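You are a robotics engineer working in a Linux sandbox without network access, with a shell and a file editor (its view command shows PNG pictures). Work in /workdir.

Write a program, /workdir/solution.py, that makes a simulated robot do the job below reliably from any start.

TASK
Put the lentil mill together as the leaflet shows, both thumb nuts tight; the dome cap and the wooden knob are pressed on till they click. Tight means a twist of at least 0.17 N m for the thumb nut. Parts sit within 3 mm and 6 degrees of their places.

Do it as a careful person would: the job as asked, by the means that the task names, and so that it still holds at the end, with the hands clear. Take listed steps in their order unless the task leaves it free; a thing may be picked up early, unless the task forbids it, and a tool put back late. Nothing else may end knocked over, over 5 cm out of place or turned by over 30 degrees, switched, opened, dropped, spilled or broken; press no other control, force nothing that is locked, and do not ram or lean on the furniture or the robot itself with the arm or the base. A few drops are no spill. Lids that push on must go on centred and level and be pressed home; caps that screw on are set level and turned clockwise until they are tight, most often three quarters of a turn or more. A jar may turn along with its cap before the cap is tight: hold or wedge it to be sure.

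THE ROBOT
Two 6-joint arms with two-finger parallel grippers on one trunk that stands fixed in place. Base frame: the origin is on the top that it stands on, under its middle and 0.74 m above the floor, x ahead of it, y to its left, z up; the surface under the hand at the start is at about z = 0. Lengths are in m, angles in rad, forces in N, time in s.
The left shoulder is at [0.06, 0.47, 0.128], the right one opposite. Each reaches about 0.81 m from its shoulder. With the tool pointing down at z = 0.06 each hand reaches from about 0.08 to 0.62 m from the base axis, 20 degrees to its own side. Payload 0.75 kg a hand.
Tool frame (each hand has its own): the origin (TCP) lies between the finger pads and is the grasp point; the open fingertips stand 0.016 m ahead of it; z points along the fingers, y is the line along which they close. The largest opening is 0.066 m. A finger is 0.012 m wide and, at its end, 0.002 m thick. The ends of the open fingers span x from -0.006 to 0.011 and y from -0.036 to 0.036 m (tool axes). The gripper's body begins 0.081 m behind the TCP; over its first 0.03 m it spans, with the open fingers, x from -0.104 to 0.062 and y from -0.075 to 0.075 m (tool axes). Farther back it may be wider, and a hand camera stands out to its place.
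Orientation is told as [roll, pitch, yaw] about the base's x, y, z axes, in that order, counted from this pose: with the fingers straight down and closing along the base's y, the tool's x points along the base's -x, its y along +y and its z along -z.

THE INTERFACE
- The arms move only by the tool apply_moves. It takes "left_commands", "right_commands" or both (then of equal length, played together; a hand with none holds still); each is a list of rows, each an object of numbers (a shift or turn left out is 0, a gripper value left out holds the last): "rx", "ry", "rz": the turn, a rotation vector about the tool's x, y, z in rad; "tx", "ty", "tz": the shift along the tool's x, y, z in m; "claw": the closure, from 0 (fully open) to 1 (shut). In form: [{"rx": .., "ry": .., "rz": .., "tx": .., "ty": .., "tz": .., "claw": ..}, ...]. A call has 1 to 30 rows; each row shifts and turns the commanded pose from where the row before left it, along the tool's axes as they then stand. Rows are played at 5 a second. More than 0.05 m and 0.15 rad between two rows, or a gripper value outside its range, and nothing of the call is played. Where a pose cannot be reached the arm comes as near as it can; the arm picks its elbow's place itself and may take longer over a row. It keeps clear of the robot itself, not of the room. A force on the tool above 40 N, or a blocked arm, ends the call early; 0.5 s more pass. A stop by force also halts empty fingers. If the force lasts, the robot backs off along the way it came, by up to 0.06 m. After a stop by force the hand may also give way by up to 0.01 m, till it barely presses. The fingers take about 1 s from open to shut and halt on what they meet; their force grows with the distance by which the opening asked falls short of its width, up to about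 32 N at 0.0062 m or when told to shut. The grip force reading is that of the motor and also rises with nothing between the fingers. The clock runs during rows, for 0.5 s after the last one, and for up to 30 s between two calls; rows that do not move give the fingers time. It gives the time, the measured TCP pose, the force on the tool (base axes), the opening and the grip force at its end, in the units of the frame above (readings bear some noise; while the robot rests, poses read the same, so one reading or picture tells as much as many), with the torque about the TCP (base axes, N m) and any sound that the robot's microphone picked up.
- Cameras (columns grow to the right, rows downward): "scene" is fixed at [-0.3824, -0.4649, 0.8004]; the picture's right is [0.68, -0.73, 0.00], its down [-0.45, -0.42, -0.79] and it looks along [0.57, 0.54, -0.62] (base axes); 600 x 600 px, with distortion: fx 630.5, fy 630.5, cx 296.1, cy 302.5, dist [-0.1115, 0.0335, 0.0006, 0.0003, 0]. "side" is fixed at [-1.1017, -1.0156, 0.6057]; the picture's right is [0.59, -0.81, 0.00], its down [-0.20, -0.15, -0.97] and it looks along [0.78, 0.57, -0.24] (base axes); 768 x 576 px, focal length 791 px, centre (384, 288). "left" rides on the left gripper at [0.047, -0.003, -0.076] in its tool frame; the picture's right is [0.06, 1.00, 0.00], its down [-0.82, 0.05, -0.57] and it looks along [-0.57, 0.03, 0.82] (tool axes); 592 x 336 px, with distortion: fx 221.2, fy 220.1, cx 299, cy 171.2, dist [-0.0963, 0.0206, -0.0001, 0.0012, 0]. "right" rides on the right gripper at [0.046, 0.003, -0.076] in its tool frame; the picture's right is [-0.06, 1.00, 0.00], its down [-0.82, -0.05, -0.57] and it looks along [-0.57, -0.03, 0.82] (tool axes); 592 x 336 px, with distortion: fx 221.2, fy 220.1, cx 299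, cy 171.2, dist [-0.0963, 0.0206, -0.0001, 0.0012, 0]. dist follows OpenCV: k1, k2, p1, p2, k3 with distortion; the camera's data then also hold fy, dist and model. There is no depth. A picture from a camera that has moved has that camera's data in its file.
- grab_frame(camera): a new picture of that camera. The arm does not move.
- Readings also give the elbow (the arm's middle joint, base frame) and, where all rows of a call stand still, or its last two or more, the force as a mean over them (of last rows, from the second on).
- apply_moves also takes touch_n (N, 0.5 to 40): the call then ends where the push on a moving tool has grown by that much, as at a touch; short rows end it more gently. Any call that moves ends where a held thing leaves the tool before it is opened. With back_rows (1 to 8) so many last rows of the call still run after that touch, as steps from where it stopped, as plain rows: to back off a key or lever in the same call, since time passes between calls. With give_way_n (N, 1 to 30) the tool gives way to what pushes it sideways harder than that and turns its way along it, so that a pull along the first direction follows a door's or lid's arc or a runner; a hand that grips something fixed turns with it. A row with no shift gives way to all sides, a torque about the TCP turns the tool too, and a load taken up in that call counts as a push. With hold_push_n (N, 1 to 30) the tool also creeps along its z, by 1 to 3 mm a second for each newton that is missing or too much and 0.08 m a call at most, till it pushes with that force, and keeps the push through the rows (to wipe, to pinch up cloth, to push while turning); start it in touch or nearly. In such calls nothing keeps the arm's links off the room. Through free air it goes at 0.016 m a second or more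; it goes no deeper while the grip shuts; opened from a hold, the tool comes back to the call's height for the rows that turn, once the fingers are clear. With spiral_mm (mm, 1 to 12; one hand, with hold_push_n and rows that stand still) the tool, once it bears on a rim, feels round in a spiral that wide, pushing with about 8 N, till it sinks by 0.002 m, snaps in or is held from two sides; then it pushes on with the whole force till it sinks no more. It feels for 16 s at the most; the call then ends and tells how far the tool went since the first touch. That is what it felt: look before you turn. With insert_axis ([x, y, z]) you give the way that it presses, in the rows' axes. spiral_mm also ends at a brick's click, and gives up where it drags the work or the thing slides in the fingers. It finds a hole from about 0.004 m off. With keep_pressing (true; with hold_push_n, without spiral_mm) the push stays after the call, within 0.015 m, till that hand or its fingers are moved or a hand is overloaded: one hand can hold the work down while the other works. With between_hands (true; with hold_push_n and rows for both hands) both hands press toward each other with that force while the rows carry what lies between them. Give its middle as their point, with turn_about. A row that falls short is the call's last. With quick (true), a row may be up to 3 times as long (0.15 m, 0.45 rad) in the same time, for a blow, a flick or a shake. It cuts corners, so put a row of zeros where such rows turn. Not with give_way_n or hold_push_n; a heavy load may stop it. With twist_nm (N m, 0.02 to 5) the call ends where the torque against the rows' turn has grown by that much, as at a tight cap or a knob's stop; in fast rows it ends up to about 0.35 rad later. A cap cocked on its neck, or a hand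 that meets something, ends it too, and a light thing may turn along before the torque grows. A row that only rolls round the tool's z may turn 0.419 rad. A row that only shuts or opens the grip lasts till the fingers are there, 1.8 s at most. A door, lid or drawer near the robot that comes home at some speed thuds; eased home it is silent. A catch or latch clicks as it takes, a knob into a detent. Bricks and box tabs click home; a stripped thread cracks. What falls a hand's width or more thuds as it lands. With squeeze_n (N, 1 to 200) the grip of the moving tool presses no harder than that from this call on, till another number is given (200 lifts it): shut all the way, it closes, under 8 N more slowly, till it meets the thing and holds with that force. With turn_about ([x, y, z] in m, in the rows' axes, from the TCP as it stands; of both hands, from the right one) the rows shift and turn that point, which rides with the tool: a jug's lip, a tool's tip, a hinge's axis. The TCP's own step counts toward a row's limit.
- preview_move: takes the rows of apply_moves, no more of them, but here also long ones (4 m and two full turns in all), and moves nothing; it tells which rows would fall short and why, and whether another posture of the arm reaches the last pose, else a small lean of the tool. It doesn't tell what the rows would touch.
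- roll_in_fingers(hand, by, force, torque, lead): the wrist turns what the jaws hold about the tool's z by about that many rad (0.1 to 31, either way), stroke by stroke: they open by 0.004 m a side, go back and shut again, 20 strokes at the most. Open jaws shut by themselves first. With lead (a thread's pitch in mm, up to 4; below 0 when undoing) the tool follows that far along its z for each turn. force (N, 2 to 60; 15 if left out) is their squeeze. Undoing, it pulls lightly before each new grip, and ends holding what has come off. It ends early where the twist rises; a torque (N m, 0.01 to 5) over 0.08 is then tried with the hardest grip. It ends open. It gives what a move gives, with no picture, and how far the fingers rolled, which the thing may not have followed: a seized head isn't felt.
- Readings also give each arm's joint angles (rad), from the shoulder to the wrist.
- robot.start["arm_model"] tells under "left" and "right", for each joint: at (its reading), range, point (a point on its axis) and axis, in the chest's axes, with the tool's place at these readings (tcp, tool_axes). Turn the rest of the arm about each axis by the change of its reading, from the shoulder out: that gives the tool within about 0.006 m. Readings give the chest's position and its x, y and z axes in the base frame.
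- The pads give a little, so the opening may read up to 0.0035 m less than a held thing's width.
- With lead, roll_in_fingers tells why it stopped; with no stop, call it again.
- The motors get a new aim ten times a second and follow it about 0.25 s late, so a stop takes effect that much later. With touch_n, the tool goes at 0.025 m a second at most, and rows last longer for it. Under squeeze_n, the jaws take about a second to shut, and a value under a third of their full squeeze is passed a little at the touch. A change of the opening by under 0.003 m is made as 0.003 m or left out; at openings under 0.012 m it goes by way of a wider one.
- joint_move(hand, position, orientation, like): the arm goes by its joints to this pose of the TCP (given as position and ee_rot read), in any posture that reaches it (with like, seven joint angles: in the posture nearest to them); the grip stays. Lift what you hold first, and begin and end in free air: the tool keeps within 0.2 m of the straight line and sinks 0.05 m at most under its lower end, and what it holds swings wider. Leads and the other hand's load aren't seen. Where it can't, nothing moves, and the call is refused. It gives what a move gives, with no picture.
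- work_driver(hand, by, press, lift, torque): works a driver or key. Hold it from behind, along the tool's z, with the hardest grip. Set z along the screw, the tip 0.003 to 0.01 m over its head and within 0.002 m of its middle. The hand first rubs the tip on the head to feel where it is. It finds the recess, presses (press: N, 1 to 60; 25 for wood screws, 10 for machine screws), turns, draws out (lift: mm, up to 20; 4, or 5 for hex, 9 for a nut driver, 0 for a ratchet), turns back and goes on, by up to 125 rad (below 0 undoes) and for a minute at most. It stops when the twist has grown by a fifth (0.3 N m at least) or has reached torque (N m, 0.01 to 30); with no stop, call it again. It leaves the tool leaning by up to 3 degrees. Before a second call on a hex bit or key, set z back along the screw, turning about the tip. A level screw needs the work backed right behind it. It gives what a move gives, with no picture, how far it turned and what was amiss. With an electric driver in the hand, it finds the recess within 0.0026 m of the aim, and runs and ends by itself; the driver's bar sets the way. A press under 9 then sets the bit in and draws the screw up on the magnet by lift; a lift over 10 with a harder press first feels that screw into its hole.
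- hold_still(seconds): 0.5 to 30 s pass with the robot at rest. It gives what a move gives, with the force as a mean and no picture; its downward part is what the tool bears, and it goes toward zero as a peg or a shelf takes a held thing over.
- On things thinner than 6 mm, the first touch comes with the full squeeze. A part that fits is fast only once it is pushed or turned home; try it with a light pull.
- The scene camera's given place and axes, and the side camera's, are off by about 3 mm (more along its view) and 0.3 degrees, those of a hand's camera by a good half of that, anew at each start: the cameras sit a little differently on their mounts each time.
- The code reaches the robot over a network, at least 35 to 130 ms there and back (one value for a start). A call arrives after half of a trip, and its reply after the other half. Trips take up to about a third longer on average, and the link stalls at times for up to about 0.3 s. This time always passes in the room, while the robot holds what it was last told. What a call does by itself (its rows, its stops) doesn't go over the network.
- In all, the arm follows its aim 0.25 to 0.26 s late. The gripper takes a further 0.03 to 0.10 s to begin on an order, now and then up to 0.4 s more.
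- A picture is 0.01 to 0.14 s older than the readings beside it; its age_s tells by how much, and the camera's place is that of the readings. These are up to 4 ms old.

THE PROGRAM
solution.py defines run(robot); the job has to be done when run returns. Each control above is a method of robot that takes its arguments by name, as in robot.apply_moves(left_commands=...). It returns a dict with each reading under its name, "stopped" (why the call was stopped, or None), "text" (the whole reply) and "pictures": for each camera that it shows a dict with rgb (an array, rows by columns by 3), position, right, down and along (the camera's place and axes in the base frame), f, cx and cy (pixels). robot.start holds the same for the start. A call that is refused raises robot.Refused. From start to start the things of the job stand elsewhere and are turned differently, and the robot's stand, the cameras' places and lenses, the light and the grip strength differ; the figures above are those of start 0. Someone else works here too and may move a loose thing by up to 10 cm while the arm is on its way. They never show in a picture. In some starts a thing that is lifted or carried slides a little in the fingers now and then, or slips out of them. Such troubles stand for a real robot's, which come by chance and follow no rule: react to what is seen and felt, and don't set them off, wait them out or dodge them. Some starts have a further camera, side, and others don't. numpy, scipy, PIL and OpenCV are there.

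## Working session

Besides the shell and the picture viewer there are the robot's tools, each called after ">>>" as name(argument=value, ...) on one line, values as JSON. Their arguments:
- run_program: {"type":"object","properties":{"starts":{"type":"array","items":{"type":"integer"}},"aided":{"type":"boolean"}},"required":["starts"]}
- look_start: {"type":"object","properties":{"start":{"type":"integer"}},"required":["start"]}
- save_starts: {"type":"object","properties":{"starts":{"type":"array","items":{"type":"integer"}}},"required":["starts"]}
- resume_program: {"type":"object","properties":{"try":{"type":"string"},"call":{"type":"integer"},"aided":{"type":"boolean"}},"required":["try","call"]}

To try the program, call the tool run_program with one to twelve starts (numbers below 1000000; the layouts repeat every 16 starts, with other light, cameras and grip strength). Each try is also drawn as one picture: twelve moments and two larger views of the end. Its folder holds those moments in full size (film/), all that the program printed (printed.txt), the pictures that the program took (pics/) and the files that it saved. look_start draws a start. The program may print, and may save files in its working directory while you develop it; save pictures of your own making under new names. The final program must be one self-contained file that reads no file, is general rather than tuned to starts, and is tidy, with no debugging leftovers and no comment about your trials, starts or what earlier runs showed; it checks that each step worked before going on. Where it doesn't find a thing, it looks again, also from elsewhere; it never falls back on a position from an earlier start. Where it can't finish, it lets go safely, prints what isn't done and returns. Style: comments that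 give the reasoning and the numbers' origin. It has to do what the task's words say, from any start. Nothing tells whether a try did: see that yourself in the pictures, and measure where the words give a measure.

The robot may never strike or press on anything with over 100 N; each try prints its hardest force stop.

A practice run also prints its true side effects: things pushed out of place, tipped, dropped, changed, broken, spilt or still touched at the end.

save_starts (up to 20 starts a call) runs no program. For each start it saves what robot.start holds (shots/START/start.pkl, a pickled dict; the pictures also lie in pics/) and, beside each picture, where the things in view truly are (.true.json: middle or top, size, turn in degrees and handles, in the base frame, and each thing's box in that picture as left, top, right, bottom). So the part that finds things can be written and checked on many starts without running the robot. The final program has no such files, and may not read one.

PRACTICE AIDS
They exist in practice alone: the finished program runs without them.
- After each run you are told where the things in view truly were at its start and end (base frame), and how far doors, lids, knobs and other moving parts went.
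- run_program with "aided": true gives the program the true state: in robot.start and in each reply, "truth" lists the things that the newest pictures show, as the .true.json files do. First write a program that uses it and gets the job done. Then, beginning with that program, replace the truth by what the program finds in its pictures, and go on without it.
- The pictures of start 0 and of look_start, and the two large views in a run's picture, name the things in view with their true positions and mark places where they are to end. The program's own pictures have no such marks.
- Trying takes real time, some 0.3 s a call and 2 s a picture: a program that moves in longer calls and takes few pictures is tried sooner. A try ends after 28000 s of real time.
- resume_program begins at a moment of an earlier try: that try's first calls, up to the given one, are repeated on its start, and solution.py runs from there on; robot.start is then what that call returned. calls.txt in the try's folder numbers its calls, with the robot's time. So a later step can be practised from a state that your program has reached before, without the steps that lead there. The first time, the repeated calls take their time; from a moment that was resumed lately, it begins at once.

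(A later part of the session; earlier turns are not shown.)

```bash
cd /workdir && cat src/d_kin.py src/e_rig.py src/f_arm.py
```

```text
# ----------------------------------------------------------------------------
# Arm kinematics
# ----------------------------------------------------------------------------

HAND_DOWN = np.diag([-1.0, 1.0, -1.0])
JOINTS = [0, 1, 3, 4, 5, 6]  # the readings list a seventh, fixed joint


def hand_axes(yaw=0.0, pitch=0.0, roll=0.0):
    return turn((0, 0, yaw)) @ turn((0, pitch, 0)) @ turn((roll, 0, 0)) @ HAND_DOWN


class Chain:
    """Forward and inverse kinematics from the robot's own arm model."""

    def __init__(self, start, side):
        model = start['arm_model'][side]
        chest = frame(start['chest position'], np.array(start['chest axes'], float).T)
        self.at = np.array(model['at'], float)[JOINTS]
        self.range = np.array(model['range'], float)[JOINTS]
        self.axes = unit(np.array(model['axis'], float)[JOINTS]) @ chest[:3, :3].T
        self.pivots = apply(chest, np.array(model['point'], float)[JOINTS])
        u, _, v = np.linalg.svd(np.array(model['tool_axes'], float).T)
        self.tool = chest @ frame(model['tcp'], u @ v)
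        self.shoulder = self.pivots[1]
        self.senses = np.where([1, 0, 0, 1, 0, 1], np.sign(self.axes[0, 2]), 1)   # the arms mirror each other

    def links(self, q):
        """The tool's pose, and each joint's axis and pivot."""
        R, p = np.eye(3), np.zeros(3)
        axes, pivots = np.empty((6, 3)), np.empty((6, 3))
        for i in range(6):
            axes[i], pivots[i] = R @ self.axes[i], R @ self.pivots[i] + p
            R = R @ turn(self.axes[i] * (q[i] - self.at[i]))
            p = pivots[i] - R @ self.pivots[i]
        return frame(p, R) @ self.tool, axes, pivots

    def forward(self, q):
        return self.links(q)[0]

    def jacobian(self, q):
        T, axes, pivots = self.links(q)
        return T, np.vstack([np.cross(axes, T[:3, 3] - pivots).T, axes.T])

    def outline(self, goal, wrist=1):
        """Joint angles for the pose goal in closed form, elbow up and the wrist bent down (1) or up (-1), or None.

        The lengths are those of the arm model: the elbow lies 0.3 m up and 0.0595 m ahead of the
        shoulder, the wrist 0.3 m from the elbow and the TCP 0.1997 m from the wrist.
        """
        upper, bend, fore = np.hypot(0.3, 0.0595), np.arctan2(0.0595, 0.3), 0.3
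        x, y, z = goal[:3, 3] - 0.1997 * goal[:3, 2] - self.shoulder
        cosine = (x * x + y * y + z * z - upper ** 2 - fore ** 2) / (2 * upper * fore)
        if abs(cosine) >= 1:
            return None
        bearing, fold = np.arctan2(y, x), np.arccos(cosine)
        shoulder = np.arctan2(np.hypot(x, y), z) - np.arctan2(fore * np.sin(fold), upper + fore * cosine) - bend
        M = turn((0, -shoulder - fold - bend, 0)) @ turn((0, 0, -bearing)) @ goal[:3, :3]
        return self.senses * np.array([bearing, shoulder, fold + bend, np.arctan2(*(wrist * M[1::-1, 2])),
                                       wrist * np.arccos(np.clip(M[2, 2], -1, 1)),
                                       np.arctan2(wrist * M[2, 1], -wrist * M[2, 0])])

    def solve(self, goal, q):
        """Joint angles near q for the pose goal, or None."""
        q = np.array(q, float)
        for _ in range(40):
            T, J = self.jacobian(q)
            error = gap(goal, T)
            if np.abs(error).max() < 2e-6:
                return q
            step = np.linalg.solve(J.T @ J + 1e-6 * np.eye(6), J.T @ error)
            q += step * min(1.0, 0.4 / np.abs(step).max())
        return None


def read_pose(reply, side):
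    roll, pitch, yaw = reply[side + '_ee_rot']
    return frame(reply[side + '_position'], hand_axes(yaw, pitch, roll))


def read_joints(reply, side):
    return np.array(reply[side + '_joint angles'], float)[JOINTS]

# ----------------------------------------------------------------------------
# Calibration: the mill is screwed down, so it serves as the yardstick for the
# joints' zero errors, their sag and the seat of each hand's camera.
# ----------------------------------------------------------------------------

SIDES = ('left', 'right')


class Rig:
    """True poses from joint readings, and the mill's pose, refined with each sight of the mill."""

    # Per arm: 6 zero errors (told as 2 to 6 degrees in all), sag of shoulder, elbow
    # and wrist (rad per N m), the camera's shift and turn. Then the mill's x, y, z, yaw.
    ARM_SPREAD = np.r_[np.radians([1.5, 1, 1, 3, 1.5, 3]), 0.001, 0.002, 0.01, [2 * MM] * 3, np.radians([0.2] * 3)]
    SPREAD = np.r_[ARM_SPREAD, ARM_SPREAD, 0.006, 0.006, 0.0003, 0.01]

    def __init__(self, start):
        self.chains = {side: Chain(start, side) for side in SIDES}
        self.mounts = {side: inverse(self.chains[side].tool) @ Shot(start['pictures'][side]).pose for side in SIDES}
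        self.x = np.zeros(len(self.SPREAD))
        self.mill_guess = None
        self.sights = []

    def errors(self, side):
        return self.x[15 * SIDES.index(side):][:15]

    @property
    def mill(self):
        return nudge(self.mill_guess, np.r_[self.x[30:33], 0, 0, self.x[33]])

    def sag_rows(self, side, q):
        """Each joint's turn per unit of the three sags, under the weights of a light arm's links."""
        T, axes, pivots = self.chains[side].links(q)
        centres = [(pivots[1] + pivots[2]) / 2, (pivots[2] + pivots[4]) / 2, 0.6 * pivots[4] + 0.4 * T[:3, 3]]
        rows = np.zeros((6, 3))
        for joint, link in ((1, 0), (2, 1), (3, 2), (4, 2)):
            lever = (np.array(centres[link:]) - pivots[joint]).sum(0)
            rows[joint, link] = 7.0 * (lever[0] * axes[joint][1] - lever[1] * axes[joint][0])
        return rows

    def offsets(self, side, q):
        errors = self.errors(side)
        return errors[:6] + self.sag_rows(side, q) @ errors[6:9]

    def tool(self, side, q):
        return self.chains[side].forward(q + self.offsets(side, q))

    def mount(self, side):
        return nudge(self.mounts[side], self.errors(side)[9:])

    def place(self, shot):
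        """Gives a hand camera's shot its true pose by the present calibration."""
        shot.tool = self.tool(shot.side, shot.q)
        shot.pose = shot.tool @ self.mount(shot.side)
        shot.mask_fingers(inverse(self.mount(shot.side)), shot.opening)

    def learn(self, sight):
        shot = sight.shot
        # A single posture strays from the model by about 0.15 mm and 0.05 degrees.
        stray = np.diag(np.r_[[0.15 * MM] * 3, np.radians([0.05] * 3)] ** 2)
        info = np.linalg.solve(np.eye(6) + sight.info @ stray, sight.info)
        self.sights.append((shot.side, shot.q, self.sag_rows(shot.side, shot.q), sight.pose, info))
        for rounds in range(4 if len(self.sights) < 12 else 2):
            H, g = np.diag(self.SPREAD ** -2.0), -self.x / self.SPREAD ** 2
            for side, q, sag, seen, info in self.sights:
                miss, J = self.compare(side, q, sag, seen)
                weight = 1 / (1 + miss @ info @ miss / 30) if rounds else 1 / (1 + miss @ info @ miss / 30) ** 0.5
                H += weight * J.T @ info @ J
                g += weight * J.T @ info @ miss
            self.x += np.linalg.solve(H, g)

    def compare(self, side, q, sag, seen):
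        """The mill as seen less the mill as expected (camera's frame), and how the latter moves with x."""
        errors, mill = self.errors(side), self.mill
        tool, axes, pivots = self.chains[side].links(q + errors[:6] + sag @ errors[6:9])
        camera = tool @ self.mount(side)
        origin, R = mill[:3, 3], tool[:3, :3]
        joints = np.vstack([np.cross(axes, origin - pivots).T, axes.T])
        J = np.zeros((6, len(self.x)))
        J[:, 15 * SIDES.index(side):][:, :15] = -np.hstack([
            joints, joints @ sag, np.vstack([R, 0 * R]), np.vstack([np.cross(R.T, origin - camera[:3, 3]).T, R])])
        J[[0, 1, 2, 5], [30, 31, 32, 33]] = 1
        return gap(seen, inverse(camera) @ mill), np.kron(np.eye(2), camera[:3, :3].T) @ J


# ----------------------------------------------------------------------------
# Moving an arm
# ----------------------------------------------------------------------------

class Trouble(Exception):
    """A step did not go as it should."""


# A moving joint trails its aim by BAND (rad) for its friction, and by DROOP per N m of the arm's weight.
BAND = np.array([5.0, 11.0, 8.0, 2.5, 2.5, 5.0]) * 1e-3
DROOP = np.array([0.0, 2.8, 2.7, 10.0, 10.0, 0.0]) * 1e-3


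class Arm:
    """One arm. Goals are true poses; aim is the commanded pose, in the terms of the readings."""

    def __init__(self, robot, side, rig):
        self.robot, self.side, self.rig, self.chain = robot, side, rig, rig.chains[side]
        self.heard = ''   # the sounds since it was last cleared
        self.note(robot.start)
        self.held = self.hold = self.grip = None   # the part in the fingers, how it is held, its pose in the tool's frame
        self.trim = self.droop(self.q)   # what the aim needs beyond the friction, learnt on the spot
        self.lose_aim()
        # Out of the other arm's way and the cameras', the hand high in front of its own shoulder.
        self.home = self.need(frame((0.36, 0.96 * self.chain.shoulder[1], 0.27), hand_axes()))
        self.blank = Shot(robot.start['pictures'][side])   # tells what the camera would show from elsewhere
        self.blank.mask_fingers(inverse(rig.mounts[side]), FULL_OPENING)

    def note(self, reply):
        self.reply = reply
        joints = read_joints(reply, self.side)
        # The pose is read with more digits than the joints are.
        q = self.chain.solve(read_pose(reply, self.side), joints)
        self.q = q if q is not None and np.abs(q - joints).max() < 0.02 else joints
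        self.opening = reply[self.side + '_opening']
        self.force = np.array(reply[self.side + '_wrist_force'], float)
        self.twist = reply[self.side + '_torque'][2]
        self.listen(reply)

    def listen(self, reply):
        self.heard += reply.get('text', '').partition('heard:')[2].partition('\n')[0]

    @property
    def pose(self):
        return self.rig.tool(self.side, self.q)

    def droop(self, q):
        return -DROOP * self.rig.sag_rows(self.side, q).sum(1)

    def rough(self, goal, margin=0.04):
        """Readings for a true pose, good to a millimetre or two, or None within margin (rad) of out of reach."""
        wrist = 1 if goal[2, 2] < -0.3 else -1   # a level hand has its wrist bent upward
        q = self.chain.outline(goal, wrist)
        if q is None:
            return None
        q -= self.rig.errors(self.side)[:6]
        low, high = self.chain.range.T
        # The arm is straight at an elbow reading of 0.2; near that it is too weak outward.
        # It would meet the robot's body turned inward by over 1.345, or with the elbow folded to 2.6.
        good = q[0] < 1.335 - margin and 0.3 + 3 * margin < q[2] < 2.56 - margin and abs(q[3]) < 1.7 and wrist * q[4] > 0.15
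        return q if good and (q > low + 0.01 + margin).all() and (q < high - 0.01 - margin).all() else None

    def need(self, goal):
        """The exact readings for a true pose."""
        q = self.rough(goal, 0.0)
        if q is not None:
            offsets = self.rig.offsets(self.side, q)
            q = self.chain.solve(goal, q + offsets)
        if q is None:
            raise Trouble('a pose is out of reach')
        return q - offsets

    def play(self, path, width=None, **options):
        """Sends the aim through path (joint readings), one row each."""
        for first in range(0, len(path), 30):
            rows = []
            for q in path[first:first + 30]:
                step = gap(inverse(self.aim) @ self.chain.forward(q), np.eye(4))
                if abs(step[5]) > 0.15:
                    step[:5] = 0   # only a pure roll may be that long
                row = dict(zip(('tx', 'ty', 'tz', 'rx', 'ry', 'rz'), map(float, step)))
                if width is not None:
                    row['claw'] = float(np.clip(1 - width / FULL_OPENING, 0, 1))
                rows.append(row)
                self.aim, self.aim_q = self.aim @ nudge(np.eye(4), step), q
            self.note(self.robot.apply_moves(**{self.side + '_commands': rows}, **options))
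            log_move(self, path[first:first + 30], width)  # DEV
            if self.reply['stopped'] or 'out of reach' in self.reply['text']:
                self.lose_aim()
                if 'twist_nm' in options and any(why in self.reply['text'] for why in ('torque grew', 'left the tool')):
                    return   # a nut has come to its seat, or the fingers slip round it
                raise Trouble(self.reply['stopped'] or 'a move fell short')

    def lose_aim(self):
        """After a call that ended early: the aim is then the measured pose."""
        self.aim_q, self.aim = self.q, self.chain.forward(self.q)

    def anchor(self, goal=None):
        """Rows only shift the aim, and their sum drifts; a joint move, in free air, sets it outright."""
        q = self.q if goal is None else goal
        q = q + self.droop(q)
        aim = self.chain.forward(q)
        angles = Rotation.from_matrix(aim[:3, :3] @ HAND_DOWN).as_euler('xyz')
        self.note(self.robot.joint_move(hand=self.side, position=aim[:3, 3].tolist(), orientation=angles.tolist(),
                                        like=np.insert(q, 2, 0.0).tolist()))
        self.aim, self.aim_q, self.trim = aim, q, self.droop(q)

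    def pace(self, path, speed):
        """Rows along a path of joint readings: at most speed (m/s), eased at both ends."""
        path = np.array(path)
        poses = [self.chain.forward(q) for q in path]
        steps = np.array([gap(b, a) for a, b in zip(poses, poses[1:])])
        # In rows: 5 a second, each turning 0.12 rad at most (the limit is 0.15).
        length = np.r_[0, np.cumsum(np.maximum(np.linalg.norm(steps[:, :3], axis=1) / (speed / 5),
                                               np.linalg.norm(steps[:, 3:], axis=1) / 0.12) + 1e-9)]
        whole = max(1, int(np.ceil(length[-1])))
        shares = np.cumsum([0.5] + [1.0] * (whole - 1) + [0.35, 0.15] if whole > 1 else [0.7, 0.3])
        return np.array([np.interp(shares / shares[-1] * length[-1], length, column) for column in path.T]).T

    def swing(self, stops, speed=0.2, width=None):
        """Goes through the readings in stops, in straight lines of the joints."""
        corners = [self.aim_q] + [q + self.droop(q) for q in stops]
        path = np.vstack([corners[0]] + [np.linspace(a, b, 12)[1:] for a, b in zip(corners, corners[1:])])
        self.trim = self.droop(stops[-1])
        self.play(list(self.pace(path, speed)) + [path[-1]] * 2, width)

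    def line(self, start, goal):
        """The readings along a straight line between two true poses."""
        step = gap(goal, start)
        count = 2 + int(np.linalg.norm(step[:3]) / 0.01 + np.linalg.norm(step[3:]) / 0.1)
        path = np.array([self.need(nudge(start, share * step)) for share in np.linspace(0, 1, count)])
        if np.abs(np.diff(path, axis=0)).max() > 1:
            raise Trouble('a line leads across the end of the wrist\'s range')
        return path

    def glide(self, goal, speed=0.05, start=None, width=None, rest=1):
        """Goes straight to goal. Each joint's aim leads by its friction, so that all set off together."""
        path = self.line(self.pose if start is None else start, goal)
        rows = self.pace(path, speed)
        heading = np.diff(np.vstack([path[0], rows]), axis=0) / np.linalg.norm(
            np.diff(np.vstack([path[0], rows]), axis=0), axis=1, keepdims=True).clip(1e-9)
        # A joint that has next to no way to go gets no lead, and stays where it sticks.
        lead = BAND * np.clip(heading * np.linalg.norm(path[-1] - path[0]) / 0.002, -1, 1)
        rows = list(rows + lead + self.trim)
        self.play(rows + rows[-1:] * rest, width)

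    def arrive(self, goal, back, tolerance=1.6 * MM):
        """Glides to goal; if it ends too far off, it backs away by back and comes in again with a better aim."""
        self.glide(goal)
        for _ in range(3):
            miss = self.miss(goal, (0, 0, 0.01))
            log('   arrive', miss * 1e3, gap(goal, self.pose)[3:] * 1e3)  # DEV
            if np.abs(miss).max() < tolerance:
                break
            self.trim += 0.7 * (self.need(goal) - self.q).clip(-0.012, 0.012)
            self.glide(nudge(goal, np.r_[back, 0, 0, 0]), rest=0)
            self.glide(goal)

    def miss(self, goal, point):
        """Where point (tool's frame) should be, less where it is."""
        return apply(goal, point) - apply(self.pose, point)

    def settle(self, goal, point, tolerance, tries=8):
        """Brings point (tool's frame) sideways within tolerance of where goal has it.

        Sticking joints cannot make tiny steps, but they repeat a longer one well. So the arm backs off
        upward and comes in again the same way, with its last miss added to the aim.
        """
        q = self.need(goal)
        rising = np.sign(self.chain.jacobian(q)[1][2])
        away = np.where([0, 1, 1, 0, 0, 0], rising, 1.0)
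        for attempt in range(tries):
            far, near = q + self.trim + away * (BAND + 0.008), q + self.trim - away * BAND
            first = list(self.pace([self.aim_q, far], 0.08))
            self.play(first + [far + (near - far) * s for s in (0.5, 0.7, 0.85, 1.0, 1.0)] + [near + away * BAND / 2])
            miss = self.miss(goal, point)
            log('   settle', attempt, miss * 1e3)  # DEV
            self.trim += (q - self.q).clip(-0.015, 0.015) / (1.2 + 0.6 * attempt)
            if np.hypot(*miss[:2]) < tolerance and abs(miss[2]) < 2 * MM:
                return True
        return False

    def dip(self, depth, speed=0.015):
        """Lowers (or raises) the tool by the shoulder alone: level with the shoulder, that is straight down,
        and the other joints stay stuck just where they were set."""
        rate = self.chain.jacobian(self.q)[1][2, 1]
        start, end = self.aim_q.copy(), self.aim_q.copy()
        start[1] = self.q[1] + self.trim[1] - np.sign(rate * depth) * BAND[1]
        end[1] = start[1] - depth / rate
        self.play(list(np.linspace(start, end, 2 + int(abs(depth) / speed * 5))[1:]) + [end])

    def poise(self, goal, point, drop, tolerance):
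        """Sets the tool where a dip by drop will bring it to goal."""
        q = self.need(goal)
        q[1] += drop / self.chain.jacobian(q)[1][2, 1]
        hover = self.rig.tool(self.side, q)
        miss = self.miss(hover, point)
        if np.hypot(*miss[:2]) > tolerance or abs(miss[2]) > 0.0025 or np.abs(gap(hover, self.pose)[3:]).max() > 0.015:
            self.settle(hover, point, tolerance, 4)

    def feel(self, push, spiral):
        """Lets the robot rub the held part round on a rim (spiral, in mm) and push it in where it sinks."""
        self.note(self.robot.apply_moves(**{self.side + '_commands': [{}] * 5}, hold_push_n=push, spiral_mm=spiral,
                                         insert_axis=(-self.aim[2, :3]).tolist()))
        log('   felt', brief(self).split('left tool went')[-1])  # DEV
        self.lose_aim()

    def roll(self, wrist, step=0.4, **options):
        """Turns the last joint alone, to the reading wrist."""
        end = np.r_[self.aim_q[:5], wrist]
        self.play(list(np.linspace(self.aim_q, end, 2 + int(abs(wrist - self.aim_q[5]) / step))[1:]) + [end], **options)

    def relax(self):
        """Takes any push off, so that the hand stays where it is when the fingers open."""
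        self.play([self.q + self.trim])

    def fingers(self, width, squeeze=200):
        self.play([self.aim_q] * 3, width, squeeze_n=squeeze)

    def look(self):
        reply = self.robot.grab_frame(camera=self.side)
        self.listen(reply)
        shot = Shot(reply['pictures'][self.side])
        shot.truth = note_truth(reply)  # DEV
        q = self.chain.solve(shot.pose @ inverse(self.rig.mounts[self.side]), self.q)
        self.q = self.q if q is None else q
        shot.side, shot.q, shot.opening = self.side, self.q, self.opening
        self.rig.place(shot)
        return shot
```

```bash
cd /workdir && cat src/g_plan.py src/i_hand.py
```

```text
# ----------------------------------------------------------------------------
# Room for the hand, and ways to hold a part
# ----------------------------------------------------------------------------

def hull_planes(corners):
    return np.unique(ConvexHull(np.array(corners) * MM).equations.round(6), axis=0)


def box_corners(x, y, z):
    return [(a, b, c) for a in x for b in y for c in z]


# Convex pieces of the gripper (mm, tool's frame; a finger's y counts outward from its pad).
FINGER_TIP = np.array([(-4, 0, 16), (8, 0, 16)]) * MM
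FINGER_SOLIDS = [hull_planes(box_corners((-4, 8), (0, 2.5), (16.5,)) + box_corners((-6, 11), (0, 5), (6,))
                             + box_corners((-22, 18), (0, 32), (-44,))),
                 hull_planes(box_corners((-22, 25), (0, 33), (-44,)) + box_corners((-27, 25), (0, 51), (-52, -81)))]
# The fingers' rail, the wrist, a bracket on one side and the camera on the other.
BODY = [box_corners((-30, 28), (-76, 76), (-80, -112)), box_corners((-34, 34), (-34, 34), (-112, -230)),
        box_corners((-106, 0), (-28, 28), (-98, -160)), box_corners((28, 66), (-20, 20), (-66, -100))]
BODY_CORNERS, BODY_SOLIDS = np.vstack(BODY) * MM, [hull_planes(corners) for corners in BODY]


def outside(planes, points):
    """At least how far the nearest of points (3 by n) lies outside a convex solid."""
    return (planes[:, :3] @ points + planes[:, 3:]).max(0).min(initial=1.0)


def room(tool, opening, points, load=None):
    """The least gap between points and the hand at tool; load is a held part's hull in the tool's frame."""
    local = tool[:3, :3].T @ (points - tool[:3, 3]).T
    local = local[:, (local[0] ** 2 + local[1] ** 2 < 0.15 ** 2) & (local[2] < (0.04 if load is None else 0.13))]
    folded = np.array([local[0], np.abs(local[1]) - opening / 2, local[2]])
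    gaps = [outside(planes, folded) for planes in FINGER_SOLIDS] + [outside(planes, local) for planes in BODY_SOLIDS]
    gaps.append(apply(tool, BODY_CORNERS)[:, 2].min())   # the table
    return min(gaps + ([] if load is None else [outside(load, local)]))


def grip_pose(hold, spin, pitch):
    """The tool in the part's frame, with the point of hold 7 mm up from the fingertips."""
    R = hand_axes(spin, pitch)
    tool = frame(hold.point - R @ (hold.ahead, 0, 9 * MM), R)
    return lifted(tool, max(0.0, hold.floor - apply(tool, FINGER_TIP)[:, 2].min()))


# Leans of the hand about its closing axis, in the order tried: upright is best, leaning reaches farther.
PITCHES = (0.0, -0.2, 0.2, -0.35, 0.35, -0.5, 0.5, -0.65, -0.8)

# The robot's camera post stands on the base's origin and leans back.
POST = np.array([(r * np.cos(a) - 0.2 * z, r * np.sin(a), z) for a in np.arange(0, 6.2, np.pi / 8)
                 for r, z in [(0.055, 0.02), (0.055, 0.04)] + [(0.03, z) for z in np.arange(0.06, 0.5, 0.02)]])

LEAFLET_CLOUD = np.array([np.array(LEAFLET_SIZE) * (s, y, s) for s in np.linspace(0, 1, 28)
                          for y in np.linspace(-1, 1, 35)]) * MM
MILL_CLOUD = np.vstack([MILL.cloud(), lattice((FRONT * MM, -FRONT * MM), (-0.085, 0.085), DECK * MM)])
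BLOCK_CLOUD = BLOCK.cloud()
# Another job's tools and boxes lie at the right, from 0.37 m beside the mill on; none is over 0.06 m high.
NEIGHBOURS = lattice((-0.2, 0.2), (-0.45, -0.37), 0.06, 0.015)
WALL_Y = 0.50   # the room's wall, from the mill, less a margin


class Part:
    """One of the parts. seat is where it belongs in the mill's frame, place where it is or last was."""

    def __init__(self, kind, seat):
        self.kind, self.seat, self.place = kind, seat, None
        self.on_stud = False   # a nut's thread has been started
        self.state = 'missing'   # or 'loose' on the table, 'held', 'perched' on the mill but not home, 'fitted'

    @property
    def cloud(self):
        return apply(self.place, self.kind.cloud)

    def alike(self, place):
        """Of the poses that look like place, the one that is headed most like the part's own."""
        turned = yaw_of(inverse(place) @ self.place)
        return place @ frame(yaw=turned - wrap(turned, 2 * np.pi / self.kind.fold) if self.kind.fold else turned)


class Bench:
    """What stands where, and how the arms get about among it."""

    def __init__(self, robot):
        self.robot, self.rig = robot, Rig(robot.start)
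        self.arms = self.left, self.right = [Arm(robot, side, self.rig) for side in SIDES]
        self.parts, self.leaflet, self.block = [Part(*step) for step in STEPS], None, None

    def part(self, kind):
        return next(part for part in self.parts if part.kind is kind)

    def those(self, *states):
        return [part for part in self.parts if part.state in states]

    def unseen_height(self):
        """How high the parts stand whose places are not known."""
        return max([0.0] + [part.kind.rest + part.kind.height for part in self.those('missing')])

    def clutter(self, without=None, more=()):
        """Points on everything but the part without, which has room around it even among the neighbours."""
        neighbours = apply(self.rig.mill, NEIGHBOURS)
        if without is not None and without.state == 'loose':
            neighbours = neighbours[cKDTree(without.cloud[:, :2]).query(neighbours[:, :2])[0] > 0.03]
        clouds = [apply(self.rig.mill, MILL_CLOUD), neighbours, POST, *more]
        clouds += [part.cloud for part in self.those('loose', 'perched', 'fitted') if part is not without]
        if self.leaflet is not None:
            clouds.append(apply(self.leaflet, LEAFLET_CLOUD))
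        if self.block is not None:
            clouds.append(apply(self.block, BLOCK_CLOUD))
        return np.vstack(clouds)

    def off_wall(self, arm, q, tool):
        """The upper arm (0.3 m long, some 0.06 by 0.1 m thick) leans back toward the wall when the hand is near."""
        elbow = arm.chain.shoulder[1] + (0.3 * np.sin(-q[1]) + 0.03) * np.sin(q[0]) + 0.05 * abs(np.cos(q[0]))
        return self.rig.mill[1, 3] + WALL_Y - max(elbow, apply(tool, BODY_CORNERS)[:, 1].max() + 0.005)

    def strain(self, arm, tool, opening, clutter, rise):
        """How ill a pose suits, with a straight way up by rise: 0 at best, infinite if it can't be had."""
        q, above = arm.rough(tool), arm.rough(lifted(tool, rise))
        if q is None or above is None or min(self.off_wall(arm, q, tool), self.off_wall(arm, above, tool)) < 0:
            return np.inf
        # What lies lower than the fingertips is no matter.
        clutter = clutter[clutter[:, 2] > apply(tool, FINGER_TIP)[:, 2].min() - 1.2 * MM]
        gaps = 1.0
        for share in (0, 0.5, 1):
            gaps = min(gaps, room(lifted(tool, rise * share), opening, clutter))
            if gaps < 1.5 * MM:
                return np.inf
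        return 3 * max(0.0, 1 - gaps / 0.009) ** 2 + 0.02 * q[5] ** 4 + 5 * max(0.0, 0.8 - above[2])

    def cruising(self, arm, q):
        """A posture high over everything, near the readings q."""
        x, y, _ = arm.chain.shoulder
        reach = np.clip(np.hypot(*(self.rig.tool(arm.side, q)[:2, 3] - (x, y))), 0.35, 0.46)
        return np.r_[q[0], arm.rough(frame((x + reach, y, 0.25), hand_axes()))[1:5], q[5]]

    def route(self, arm, goal, opening):
        """Stops (joint readings) on a free way to the readings goal."""
        clutter, load = self.clutter(), None
        if arm.held:
            corners = apply(arm.grip, arm.held.kind.cloud)
            load = ConvexHull(corners).equations

        def freedom(q):
            tool = self.rig.tool(arm.side, q)
            low = apply(tool, corners if arm.held else FINGER_TIP)[:, 2].min() - self.unseen_height()
            return min(room(tool, opening, clutter, load), low, self.off_wall(arm, q, tool) + 0.02)

        def detours(q):
            up = arm.rough(lifted(self.rig.tool(arm.side, q), 0.04))
            high = self.cruising(arm, q)
            return [way for way in ([], [up], [high], [up, high]) if all(stop is not None for stop in way)]

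        ends = [(self.rig.tool(arm.side, q)[:3, 3], freedom(q)) for q in (arm.q, goal)]
        ways = [out + back[::-1] + [goal] for out in detours(arm.q) for back in detours(goal)]
        best = (-np.inf, None)
        for way in sorted(ways, key=lambda way: np.abs(np.diff([arm.q] + way, axis=0))[:, :3].sum() + 0.01 * len(way)):
            spare = np.inf
            for a, b in zip([arm.q] + way, way):
                for q in np.linspace(a, b, 2 + int(np.abs(b - a).max() / 0.04))[1:]:
                    if spare > best[0]:
                        # 20 mm all the way, but near an end no more than there is at that end.
                        at = self.rig.tool(arm.side, q)[:3, 3]
                        wanted = min([0.02] + [free - 0.002 + 0.2 * np.linalg.norm(at - end) for end, free in ends])
                        spare = min(spare, freedom(q) - wanted)
            if spare >= 0:
                return way
            best = max(best, (spare, way), key=lambda pair: pair[0])
        log('   tight route', best[0] * 1e3)  # DEV
        if best[0] < -0.012:
            raise Trouble('no free way for the hand')
        return best[1]

    def travel(self, arm, tool, width=None):
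        goal = tool if tool.ndim == 1 else arm.need(tool)
        arm.anchor()
        arm.swing(self.route(arm, goal, max(arm.opening, width or 0)), width=width)

    def make_way(self, arm):
        """Sends the other arm home."""
        other = self.right if arm is self.left else self.left
        if np.abs(other.q - other.home).max() > 0.05:
            self.travel(other, other.home)

    def rise_clear(self, arm):
        """Draws the hand, and what it holds, straight up from among the things beside it."""
        tool, clutter = arm.pose, self.clutter()
        lowest = np.vstack([FINGER_TIP] + ([apply(arm.grip, arm.held.kind.cloud)] if arm.held else []))
        beside = clutter[np.hypot(*(clutter[:, :2] - tool[:2, 3]).T) < 0.04, 2]
        rise = min(0.12, beside.max(initial=self.unseen_height()) + 0.012 - apply(tool, lowest)[:, 2].min())
        while rise > 0.002 and arm.rough(lifted(tool, rise), 0.0) is None:
            rise -= 0.01
        if rise > 0.002:
            arm.glide(lifted(tool, rise), rest=0)


# ----------------------------------------------------------------------------
# Taking a part, and putting it down
# ----------------------------------------------------------------------------

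# A way to carry a part: the hand takes it by hold with the tool at grip (part's frame) and brings it to place.
Plan = namedtuple('Plan', 'strain arm hold grip place')
NO_PLAN = Plan(np.inf, None, None, None, None)
LEAN_COST = 3.0   # strain per rad of the hand's lean


def easiest(*plans):
    return min(plans, key=lambda plan: plan.strain)


def headroom(kind, grip):
    """How far above its grip the hand waits: the fingertips 15 mm over the part."""
    return kind.height - apply(grip, FINGER_TIP)[:, 2].min() + 0.015


class Handling(Finder):
    """Picking up and setting down, each checked by eye and by the fingers' opening."""

    def take_strain(self, arm, part, place, hold, grip, clutter):
        # Across the drawer the jaws have only 5 mm to spare, which can't be helped.
        points = np.vstack([clutter, apply(place, part.kind.cloud)]) if hold.width < 0.05 else clutter
        return self.strain(arm, place @ grip, hold.jaws, points, headroom(part.kind, grip))

    def best_grip(self, arm, part, start, hold, pitches, ends, end_strain, clutter, known):
        """The easiest plan to carry a part from start to one of ends; known keeps the strains at the start."""
        best = NO_PLAN
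        for pitch in pitches:
            if best.strain < LEAN_COST * abs(pitch) + 0.2:
                break
            at_end = {}
            for spin in hold.spins:
                key = arm, hold, pitch, spin
                if key not in known:
                    grip = grip_pose(hold, spin, pitch)
                    known[key] = LEAN_COST * abs(pitch) + self.take_strain(arm, part, start, hold, grip, clutter), grip
                strain, grip = known[key]
                for place in ends if strain < best.strain else ():
                    tool = tuple(np.round(place @ grip, 4).flat)
                    if tool not in at_end:
                        at_end[tool] = end_strain(arm, part, place, hold, grip, clutter)
                    best = easiest(best, Plan(strain + at_end[tool], arm, hold, grip, place))
        return best

    def lane(self):
        """The table that the drawer and the fingers on its sides pass over."""
        return apply(self.rig.mill, lattice((-0.175, -0.062), (-0.042, 0.042), 0.0, 0.006))

    def spots(self, part):
        """Free places on the table, those nearest to the middle between the arms first: for each, 12 poses."""
        keep_lane = part.kind is not DRAWER and self.part(DRAWER).state != 'fitted'
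        clutter = self.clutter(part, [self.lane()] if keep_lane else [])
        tree = cKDTree(clutter[clutter[:, 2] < 0.13, :2])
        places = lattice((0.14, 0.46), (-0.12, 0.42), 0.0, 0.02)
        spare = tree.query(places[:, :2])[0] - np.hypot(*(part.kind.cloud - part.kind.middle).T[:2]).max()
        cost = np.linalg.norm(places - (0.22, 0.04, 0), axis=1) - 2 * np.minimum(spare, 0.05)
        spots = []
        for index in np.argsort(cost):
            if spare[index] > 0.012 and all(np.linalg.norm(places[index] - spot) > 0.035 for spot in spots):
                spots.append(places[index])
        return [[frame(spot, yaw=yaw) @ frame(-part.kind.middle) for yaw in 2 * half_turn(12)] for spot in spots[:25]]

    def sight_loose(self, shot, part, reach):
        """Where a part on the table is, within reach px of where it was thought to be; None if it isn't there."""
        kind = part.kind
        turns = half_turn(8) / 2 if kind.fold == 4 else half_turn(12) if kind is RING else (0, -0.15, 0.15)
        guesses = [upright(part.place, kind.rest) @ frame(yaw=t) for t in (turns if kind.fold else (0,))]
        sight = self.sight_on_table(shot, kind, guesses, 0.02, reach)
        log_sight('loose', part, sight, shot)  # DEV
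        return part.alike(sight.place) if sight and sight.score > 0.36 else None

    def sight_held(self, shot, arm, first=False):
        """Corrects the held part's pose in the hand."""
        mount, model, others = self.rig.mount(arm.side), arm.held.kind.model, self.screens(shot, arm.held)
        spread = ((0.0012, 0.0006, 0.001), (0.005, 0.005, 0.1)) if first else ((0.001, 0.0005, 0.0005), (0.005, 0.008, 0.03))
        sight = Sight(shot, model, inverse(mount) @ arm.grip, belief(shot, *spread, mount[:3, :3]), others=others)
        # It may also have slid down in the fingers, or turned between them. Such a looser fit
        # scores up to 0.11 better by chance alone, and 0.3 or more when the part has moved.
        pads = frame((0.002, 0, 0.009))
        guesses = [shot.tool @ frame((0, 0, slide)) @ pads @ frame(R=turn((0, t, 0))) @ inverse(pads) @ arm.grip
                   for slide in (-0.004, 0, 0.004, 0.008) for t in (0, -0.12, 0.12, -0.24, 0.24)]
        slid = seek(shot, model, guesses, belief(shot, (0.003, 0.0005, 0.003), (0.005, 0.1, 0.03), mount[:3, :3]),
                    5, others, 5)
        if slid and slid.score > sight.score + 0.13:
            log('   SLID', sight.score)  # DEV
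            sight = slid
        log_sight('held', arm.held, sight, shot, gap(mount @ sight.pose, arm.grip) * 1e3)  # DEV
        if sight.score > 0.3:
            arm.grip = mount @ sight.pose

    def grasp(self, arm, part, hold, grip):
        """From just above a part, brings the tool to grip (part's frame) and closes the fingers."""
        tool = upright(part.place) @ grip
        arm.arrive(tool, 0.005 * UP)
        arm.fingers(0.0)
        log('   opening', arm.opening * 1e3, hold.width * 1e3, arm.reply[arm.side + '_finger_force'])  # DEV
        # The pads give by up to 3.5 mm.
        if not max(0.001, hold.width - 0.005) < arm.opening < hold.width + 0.003:
            arm.fingers(hold.jaws)
            raise Trouble('the fingers did not close on the %s' % part.kind.name)
        # The fingers have centred it; it still stands where it did, which tells its height and its lean.
        shot = arm.look()
        arm.held, arm.hold, arm.grip, part.state = part, hold, inverse(shot.tool) @ part.place, 'held'
        arm.grip[:3, 3] -= (0, apply(arm.grip, hold.point)[1], 0)
        self.sight_held(shot, arm, first=True)

    def take(self, part, plan):
        """Picks up a loose part. Returns False, with the part's place corrected, if it lies otherwise than planned."""
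        arm, planned, rise = plan.arm, part.place, headroom(part.kind, plan.grip)
        self.make_way(arm)
        self.travel(arm, lifted(planned @ plan.grip, rise), plan.hold.jaws)
        for reach in (24, 8):
            place = self.sight_loose(arm.look(), part, reach)
            if place is None:
                part.state = 'missing'
                raise Trouble('the %s is not where it was' % part.kind.name)
            part.place = place
            if part.kind is SPINDLE:
                self.block = upright(place)
            if np.hypot(*gap(place, planned)[:2]) > 0.012 or abs(gap(place, planned)[5]) > 0.15:
                return False
            over = lifted(place @ plan.grip, rise)
            if np.hypot(*gap(over, arm.pose)[:2]) < 0.004 and abs(gap(over, arm.pose)[5]) < 0.05:
                break
            arm.glide(over, rest=2)
        self.grasp(arm, part, plan.hold, plan.grip)
        arm.glide(lifted(arm.pose, 0.03), rest=0)
        return True

    def let_go(self, arm, state, play=0.008):
        """Opens the fingers a little and draws the hand straight up."""
        part = arm.held
        part.place = arm.pose @ arm.grip
        arm.relax()
        arm.fingers(min(FULL_OPENING, arm.hold.width + play))
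        arm.held, part.state = None, state
        self.rise_clear(arm)

    def set_down(self, arm, place):
        """Stands the held part on the table."""
        part = arm.held
        self.travel(arm, lifted(place, 0.025) @ inverse(arm.grip))
        self.sight_held(arm.look(), arm)
        arm.glide(lifted(place, -0.002) @ inverse(arm.grip), speed=0.03)
        log('   set down', gap(place, arm.pose @ arm.grip) * 1e3)  # DEV
        self.let_go(arm, 'loose', play=0.012)
        part.place = upright(part.place, 0.0)

    def put_aside(self, arm):
        """Sets the held part down wherever there is room."""
        part, grip, clutter = arm.held, inverse(arm.grip), self.clutter()
        places = [place for spot in self.spots(part) for place in spot]
        self.set_down(arm, min(places, key=lambda place: self.take_strain(arm, part, place, arm.hold, grip, clutter)))
```

```bash
cd /workdir && cat src/h_find.py
```

```text
# ----------------------------------------------------------------------------
# Finding the mill, the leaflet and the parts
# ----------------------------------------------------------------------------

def upright(pose, height=None):
    return frame([*pose[:2, 3], pose[2, 3] if height is None else height], yaw=yaw_of(pose))


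# Views of the mill (yaw, pitch, distance, roll) that bend each joint of an arm in different ways.
MILL_VIEWS = {'left': ((-0.8, 0, 0.24), (0.4, 0, 0.2), (-0.4, -0.5, 0.24), (-1.0, -0.3, 0.24), (-2.2, -0.1, 0.2),
                       (-2.9, 0, 0.18), (-1.4, 0, 0.2, 0.3), (-0.3, 0, 0.2, -0.3), (-1.0, 0.2, 0.18), (-0.6, 0, 0.17)),
              'right': ((1.1, -0.5, 0.27), (1.9, -0.5, 0.27, -0.3), (0.3, -0.4, 0.27, 0.4), (1.1, -0.7, 0.3),
                        (2.6, 0, 0.26, -0.5), (1.2, -0.25, 0.27), (0, -0.5, 0.35))}
SURVEY_HEIGHT = 0.15   # the fingertips then pass 20 mm over the spindle, the tallest part


class Survey(Bench):

    def screens(self, shot, without=None, arm=None):
        """What may hide the thing without (a part, or MILL) in a shot, with poses in the camera's frame."""
        back = inverse(shot.pose)
        things = [(part.kind.model, back @ part.place) for part in self.those('perched', 'fitted') if part is not without]
        if arm is not None and arm.held not in (None, without):
            things.append((arm.held.kind.model, back @ shot.tool @ arm.grip))
        return things + ([] if without is MILL else [(MILL, back @ self.rig.mill)])

    def room_shots(self):
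        """Pictures of the whole table: from the fixed cameras, then from each hand."""
        for camera in ('scene', 'side'):
            if camera in self.robot.start['pictures']:
                yield Shot(self.robot.grab_frame(camera=camera)['pictures'][camera])
        for arm in self.arms:
            inward = -np.sign(arm.chain.shoulder[1])
            arm.anchor(arm.need(frame((0.3, -0.2 * inward, 0.3), hand_axes(0.9 * inward))))
            yield arm.look()
            arm.anchor(arm.home)

    def find_furniture(self):
        """The mill and the leaflet: both stand ahead of the robot and face it, more or less."""
        mill = leaflet = None
        for shot in self.room_shots():
            keep(shot, 'room')  # DEV
            flat = belief(shot, (1, 1, 0.001), (0.001, 0.001, 0.2))
            if mill is None:
                guesses = [frame(at, yaw=yaw) for at in lattice((0.25, 0.45), (-0.1, 0.3), 0, 0.05)
                           for yaw in (-0.15, 0, 0.15)]
                sight = seek(shot, MILL, guesses, flat, 22, (), 8, WIDE)
                log('room mill', sight and (sight.score, sight.count, sight.place[:3, 3] * 1e3))  # DEV
                mill = upright(sight.place, 0.0) if sight and sight.score > 0.45 and sight.count > 200 else None
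            if leaflet is None:
                guesses = [frame(at, yaw=yaw) for at in lattice((0.42, 0.62), (-0.15, 0.35), 0, 0.05)
                           for yaw in np.linspace(-0.25, 0.25, 11)]
                sight = seek(shot, LEAFLET, guesses, flat, 22, (), 10, WIDE)
                log('room leaflet', sight and (sight.score, sight.count, sight.place[:3, 3] * 1e3))  # DEV
                leaflet = upright(sight.place, 0.0) if sight and sight.score > 0.5 and sight.count > 100 else None
            if mill is not None and leaflet is not None:
                break
        if mill is None:
            raise Trouble('the mill is not to be seen')
        self.rig.mill_guess, self.leaflet = mill, leaflet

    def sight_mill(self, shot, arm=None, reach=15):
        if sum(side == shot.side for side, *_ in self.rig.sights) < 2:
            # An arm's first sights may be off by 6 degrees and 30 mm: try other rolls and distances, too.
            pose = inverse(shot.pose) @ self.rig.mill
            guesses = [shot.pose @ nudge(pose, np.r_[pose[:3, 3] * farther, 0, 0, roll])
                       for roll in np.linspace(-0.12, 0.12, 5) for farther in (-0.05, 0, 0.05)]
            reach = 45
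        else:
            guesses = [self.rig.mill]
        sight = seek(shot, MILL, guesses, belief(shot, 0.02, 0.06), reach, self.screens(shot, MILL, arm), 4, WIDE)
        log_sight('mill', None, sight, shot, sight and gap(sight.place, self.rig.mill) * 1e3)  # DEV
        if sight and sight.score > 0.45 and sight.count > 200:
            self.rig.learn(sight)
            self.rig.place(shot)

    def look_from(self, arm, tool):
        """A shot with the hand at tool, or None if the way there is barred: there are other places to look from."""
        try:
            self.make_way(arm)
            self.travel(arm, tool, FULL_OPENING)
        except (Trouble, self.robot.Refused) as trouble:
            log('   no look', str(trouble))  # DEV
            print('A view is left out: %s' % trouble)
            return None
        return arm.look()

    def view(self, arm, target, yaw, pitch, distance, roll=0.0):
        """Looks at target from distance or a little farther, with the hand so turned; None if it can't get there."""
        R, mount = hand_axes(yaw, pitch, roll), self.rig.mounts[arm.side]
        for farther in (0, 0.025, 0.05):
            # The line of sight passes between the fingertips.
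            tool = frame(target - R @ (unit((-0.27, 0, 0.96)) * (distance + farther) + mount[:3, 3]), R)
            high = tool[2, 3] > self.unseen_height() + 0.03
            if high and self.strain(arm, tool, FULL_OPENING, self.clutter(), 0.0) < 2.5:
                return self.look_from(arm, tool)
        return None

    def calibrate(self, arm):
        shots = []
        for view in MILL_VIEWS[arm.side]:
            shot = self.view(arm, self.rig.mill[:3, 3] + DECK * MM * UP, *view)
            if shot is not None:
                self.sight_mill(shot, arm)
                shots.append(shot)
        if sum(side == arm.side for side, *_ in self.rig.sights) < 3:
            raise Trouble('the %s hand does not make out the mill' % arm.side)
        return shots

    def refine_leaflet(self, shots):
        """From afar the leaflet's distance is unsure by 20 mm; the hands' shots show it from close by."""
        sights = [seek(shot, LEAFLET, [self.leaflet], belief(shot, (0.02, 0.01, 0.001), (0.002, 0.002, 0.03)), 16,
                       self.screens(shot), 1, WIDE) for shot in shots]
        steps = [gap(sight.place, self.leaflet) for sight in sights if sight and sight.score > 0.55 and sight.count > 50]
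        log('leaflet', len(steps), np.array(steps).reshape(-1, 6)[:, 0] * 1e3)  # DEV
        if len(steps) > 2:
            self.leaflet = upright(nudge(self.leaflet, np.median(steps, axis=0)), 0.0)

    def table(self):
        """Cells of the table where a part may lie."""
        cells = lattice((0.02, 0.58), self.rig.mill[1, 3] + np.array([-0.38, 0.46]), 0.01, 0.02)
        fixed = [MILL_CLOUD @ self.rig.mill[:3, :3].T + self.rig.mill[:3, 3], POST[POST[:, 2] < 0.05]]
        keep = cKDTree(np.vstack(fixed)[:, :2]).query(cells[:, :2])[0] > 0.012
        for arm in self.arms:
            keep &= np.hypot(*(cells - arm.chain.shoulder).T[:2]) > 0.12
        if self.leaflet is not None:
            x, y, _ = apply(inverse(self.leaflet), cells).T
            keep &= (x < -0.01) | (np.abs(y) > LEAFLET_SIZE[1] * MM + 0.01)
        return cells[keep]

    def sharpness(self, shot, camera, points):
        """Pixels per mm with which the camera of shot shows points of the table from the pose camera."""
        seen = apply(inverse(camera), points)
        distance = np.linalg.norm(seen, axis=1)
        back = inverse(self.rig.mill)
        clear = ~MILL_BOX.hides(apply(back, points), apply(back, camera[:3, 3]))
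        pixels = shot.project(seen)
        for margin in ((12, 12), (-12, 12), (0, -12)):
            clear &= shot.shows(pixels + margin)
        return shot.focal[0] * MM / distance * np.sqrt((camera[2, 3] - points[:, 2]) / distance) * clear

    def outlooks(self, cells):
        """The poses from which a hand can look down on the table, and how sharply each shows each cell."""
        poses = []
        for arm in self.arms:
            for at in lattice((0.08, 0.5), (-0.36, 0.6), SURVEY_HEIGHT, 0.06):
                for yaw in np.arange(8) * np.pi / 4:
                    tool = frame(at, hand_axes(yaw))
                    q = arm.rough(tool)
                    if q is not None and abs(q[5]) < 2.6:
                        poses.append((arm, tool, q, self.sharpness(arm.blank, tool @ self.rig.mount(arm.side), cells)))
        return poses

    def tour(self, weights_of, shots=()):
        """Yields shots of the table, each from where it shows most of what has not been seen well.

        weights_of tells for cells how likely the things sought lie there.
        """
        cells = self.table()
        weights, poses, last = weights_of(cells), self.outlooks(cells), self.left

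        def worth(sharpness):
            """The chance that a part is made out: none at 0.5 px per mm, most often at 0.9."""
            return np.interp(sharpness, (0.5, 0.9), (0, 0.85))

        for shot in shots:
            weights = weights * (1 - worth(self.sharpness(shot, shot.pose, cells)))
        while poses:
            clutter = self.clutter()
            gains = [weights @ worth(sharp) / (1 + 0.1 * np.abs(q - arm.q).max() + 0.4 * (arm is not last))
                     for arm, _, q, sharp in poses]
            for index in np.argsort(gains)[::-1]:
                arm, tool, q, sharp = poses[index]
                if self.strain(arm, tool, FULL_OPENING, clutter, 0.0) < 0.5:
                    break
            else:
                return
            del poses[index]
            shot = self.look_from(arm, tool)
            if shot is not None:
                weights, last = weights * (1 - worth(sharp)), arm
                log('   tour', arm.side, tool[:2, 3] * 1e3, gains[index], weights.sum())  # DEV
                yield shot


def rings(z, *radii):
    shape = Lathe([(radius, z) for radius in radii], pitch=1)
    return shape.points, shape.tangents


def level_edges(kind, z, middle):
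    """The edges of a part at height z, about the point middle on its x axis."""
    points, tangents = kind.model.edges(9 * UP)
    level = (np.abs(points[:, 2] - z * MM) < 0.2 * MM) & (np.hypot(*tangents.T[:2]) > 0.9)
    return points[level] - (middle * MM, 0, 0), tangents[level]


def half_turn(count):
    return np.arange(count) * np.pi / count


def standing(kind, yaws=(0.0,), middle=0.0):
    return [frame(kind.rest * UP, yaw=yaw) @ frame((-middle * MM, 0, 0)) for yaw in yaws]


# The outline by which a part shows from above, the yaws at which to try it, and the poses that it may stand for.
Sign = namedtuple('Sign', 'kind outline yaws poses')
SIGNS = [Sign(DRAWER, level_edges(DRAWER, 31.8, 41), half_turn(36), standing(DRAWER, ALONG, 41)),
         Sign(CRANK, level_edges(CRANK, 11.5, 32), half_turn(36), standing(CRANK, ALONG, 32)),
         Sign(SPINDLE, rings(BLOCK_TOP, 27), [0], standing(SPINDLE, half_turn(4) / 2)),
         Sign(CONE, rings(20, 10.2, 5.6), [0], standing(CONE, half_turn(6) / 2)),
         Sign(RING, rings(19.9, 23.9, 18.9), [0], standing(RING, half_turn(12))),
         Sign(HOPPER, rings(36, 36.1, 33.9, 9.6, 5.4), [0], standing(HOPPER, half_turn(36))),
         Sign(NUT, rings(15, 11.7, 3.1), [0], standing(NUT)),
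         Sign(COLLAR, rings(9.8, 10.55, 5.15), [0], standing(COLLAR)),
         Sign(CAP, rings(7, 8.5), [0], standing(CAP)),
         Sign(KNOB, rings(21, 13.4), [0], standing(KNOB))]
LARGE = (DRAWER, SPINDLE, RING, HOPPER, CRANK)   # their details may pass for the small round parts
SPINDLE_IN_BLOCK = Model(*SPINDLE.model.shapes, *BLOCK.shapes)


class Lead:
    """A place where a part of some kind may lie. Each shot that shows it votes with a sight's score."""

    def __init__(self, kind, place, sign=None, spot=None, peak=0.0):
        self.kind, self.place, self.sign, self.spot, self.peak = kind, place, sign, spot, peak
        self.votes, self.inspected = {}, False

    @property
    def weight(self):
        return sum(weight for weight, _ in self.votes.values())

    @property
    def score(self):
        return sum(weight * score for weight, score in self.votes.values()) / (self.weight + 1e-9)


class Finder(Survey):

    def sight_on_table(self, shot, kind, guesses, spread, reach):
        """Fits a part that lies on the table, within reach px of one of guesses."""
        model = SPINDLE_IN_BLOCK if kind is SPINDLE else kind.model
        return seek(shot, model, guesses, belief(shot, (spread, spread, 0.0012), (0.004, 0.004, 0.2)), reach,
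                    self.screens(shot), min(4, len(guesses)))

    def blockers(self):
        """Clouds of the things that hide the table."""
        clouds = [np.vstack([apply(self.rig.mill, MILL_CLOUD)] + [p.cloud for p in self.those('perched', 'fitted')]), POST]
        clouds += [arm.chain.shoulder * (1, 1, 0) + lattice((-0.1, 0.1), (-0.1, 0.1), (0, 0.07), 0.2) for arm in self.arms]
        if self.leaflet is not None:
            clouds.append(apply(self.leaflet, np.vstack([LEAFLET_CLOUD, LEAFLET_CLOUD * (1, 1, 0)])))
        return clouds

    def collect(self, shot, leads, kinds):
        """Adds a lead for each outline that stands out in a shot; wood grain scores under 0.45."""
        y = self.rig.mill[1, 3]
        view = TopView(shot, ((0.0, y - 0.43), (0.64, y + WALL_Y)), self.blockers())
        for sign in SIGNS:
            for peak, *spot, yaw in view.peaks(*sign.outline, sign.yaws, 3) if sign.kind in kinds else ():
                spot = np.r_[spot, 0]
                rivals = [lead.peak for lead in leads if lead.sign is sign and np.linalg.norm(lead.spot - spot) < 0.006]
                if peak > max([0.45] + rivals):
                    guesses = [frame(spot, yaw=yaw) @ pose for pose in sign.poses]
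                    sight = self.sight_on_table(shot, sign.kind, guesses, 0.004, 3)
                    if sight and sight.score > 0.25:
                        leads.append(Lead(sign.kind, upright(sight.place, sign.kind.rest), sign, spot, peak))

    def rate(self, lead, shots):
        """Lets the shots vote, each by its sharpness there and by the share of the part that it shows."""
        middle = apply(lead.place, lead.kind.cloud).mean(0, keepdims=True) * (1, 1, 0.5)
        for shot in shots:
            if shot not in lead.votes:
                sharp = self.sharpness(shot, shot.pose, middle)[0]
                sight = sharp > 0.55 and self.sight_on_table(shot, lead.kind, [lead.place], 0.004, 3)
                lead.votes[shot] = ((sharp - 0.5) * sight.share, sight.score) if sight else (0.0, 0.0)
                if sight and sight.score > 0.4 and lead.votes[shot] == max(lead.votes.values()):
                    lead.place = upright(sight.place, lead.kind.rest)

    def choose(self, leads, parts):
        """Gives each of parts the best lead of its kind that lies clear of better ones; returns those leads."""
        chosen, taken = [], [np.ones((1, 2))]
        if self.block is not None and self.part(SPINDLE) not in parts:
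            taken.append(apply(self.block, np.vstack([BLOCK_CLOUD, 0.5 * BLOCK_CLOUD]))[:, :2])
        for part in parts:
            part.state = 'missing'
        for lead in sorted(leads, key=lambda lead: -lead.score - 0.3 * (lead.kind in LARGE)):
            part = next((part for part in parts if part.kind is lead.kind and part.state == 'missing'), None)
            if part and lead.score > (0.4 if lead.kind in LARGE or lead.inspected else 0.33):
                cloud = apply(lead.place, lead.kind.cloud)
                if cKDTree(np.vstack(taken)).query(np.vstack([cloud, cloud.mean(0)])[:, :2])[0].min() > 0.002:
                    part.place, part.state = lead.place, 'loose'
                    chosen.append(lead)
                    taken.append(cloud[:, :2])
                    if lead.kind is SPINDLE:
                        self.block = lead.place
                        taken.append(apply(self.block, BLOCK_CLOUD)[:, :2])
        return chosen

    def close_look(self, target):
        """A shot of target from near, by whichever hand and heading can get there, or None."""
        for pitch in (0.0, -0.4):
            for arm in sorted(self.arms, key=lambda arm: np.linalg.norm(arm.chain.shoulder - target)):
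                x, y, _ = target - arm.chain.shoulder
                for yaw in np.arctan2(y, x) + np.array([0, 0.8, -0.8, 1.6, -1.6, 2.4, -2.4]):
                    shot = self.view(arm, target, yaw, pitch, 0.15)
                    if shot is not None:
                        return shot
        return None

    def search(self, shots):
        """Finds the missing parts, most likely near where they last were; also notes others that have moved."""
        parts, shots = self.those('missing', 'loose'), list(shots)
        lasts = [part.place[:2, 3] for part in self.those('missing') if part.place is not None]
        leads = [Lead(part.kind, part.place) for part in self.those('loose')]
        for lead in leads:
            lead.votes[None] = (0.4, 0.7)   # as from one good shot
        for shot in shots:
            self.collect(shot, leads, [part.kind for part in parts])

        def weights_of(cells):
            nearness = [np.exp(-(np.linalg.norm(cells[:, :2] - last, axis=1) / 0.09) ** 2) for last in lasts]
            return sum(nearness, np.full(len(cells), 0.01))

        tour = self.tour(weights_of, tuple(shots))
        for _ in range(30):
            for lead in leads:
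                self.rate(lead, shots)
            chosen = self.choose(leads, parts)
            doubts = [lead for lead in chosen if (lead.score < 0.5 or lead.weight < 0.3) and not lead.inspected]
            log('   search', len(shots), [p.kind.name for p in self.those('missing')], [(d.kind.name, round(d.score, 2), round(d.weight, 2)) for d in doubts])  # DEV
            if len(chosen) < len(parts):
                shot = next(tour, None)
            elif doubts:
                doubts[0].inspected = True
                shot = self.close_look(apply(doubts[0].place, doubts[0].kind.cloud).mean(0))
            else:
                log_found(chosen, shots)  # DEV
                return
            if shot is not None:
                keep(shot, 'tour')  # DEV
                shots.append(shot)
                self.collect(shot, leads, [part.kind for part in parts])
        if self.those('missing'):
            raise Trouble('the %s is not to be found' % self.those('missing')[0].kind.name)
```

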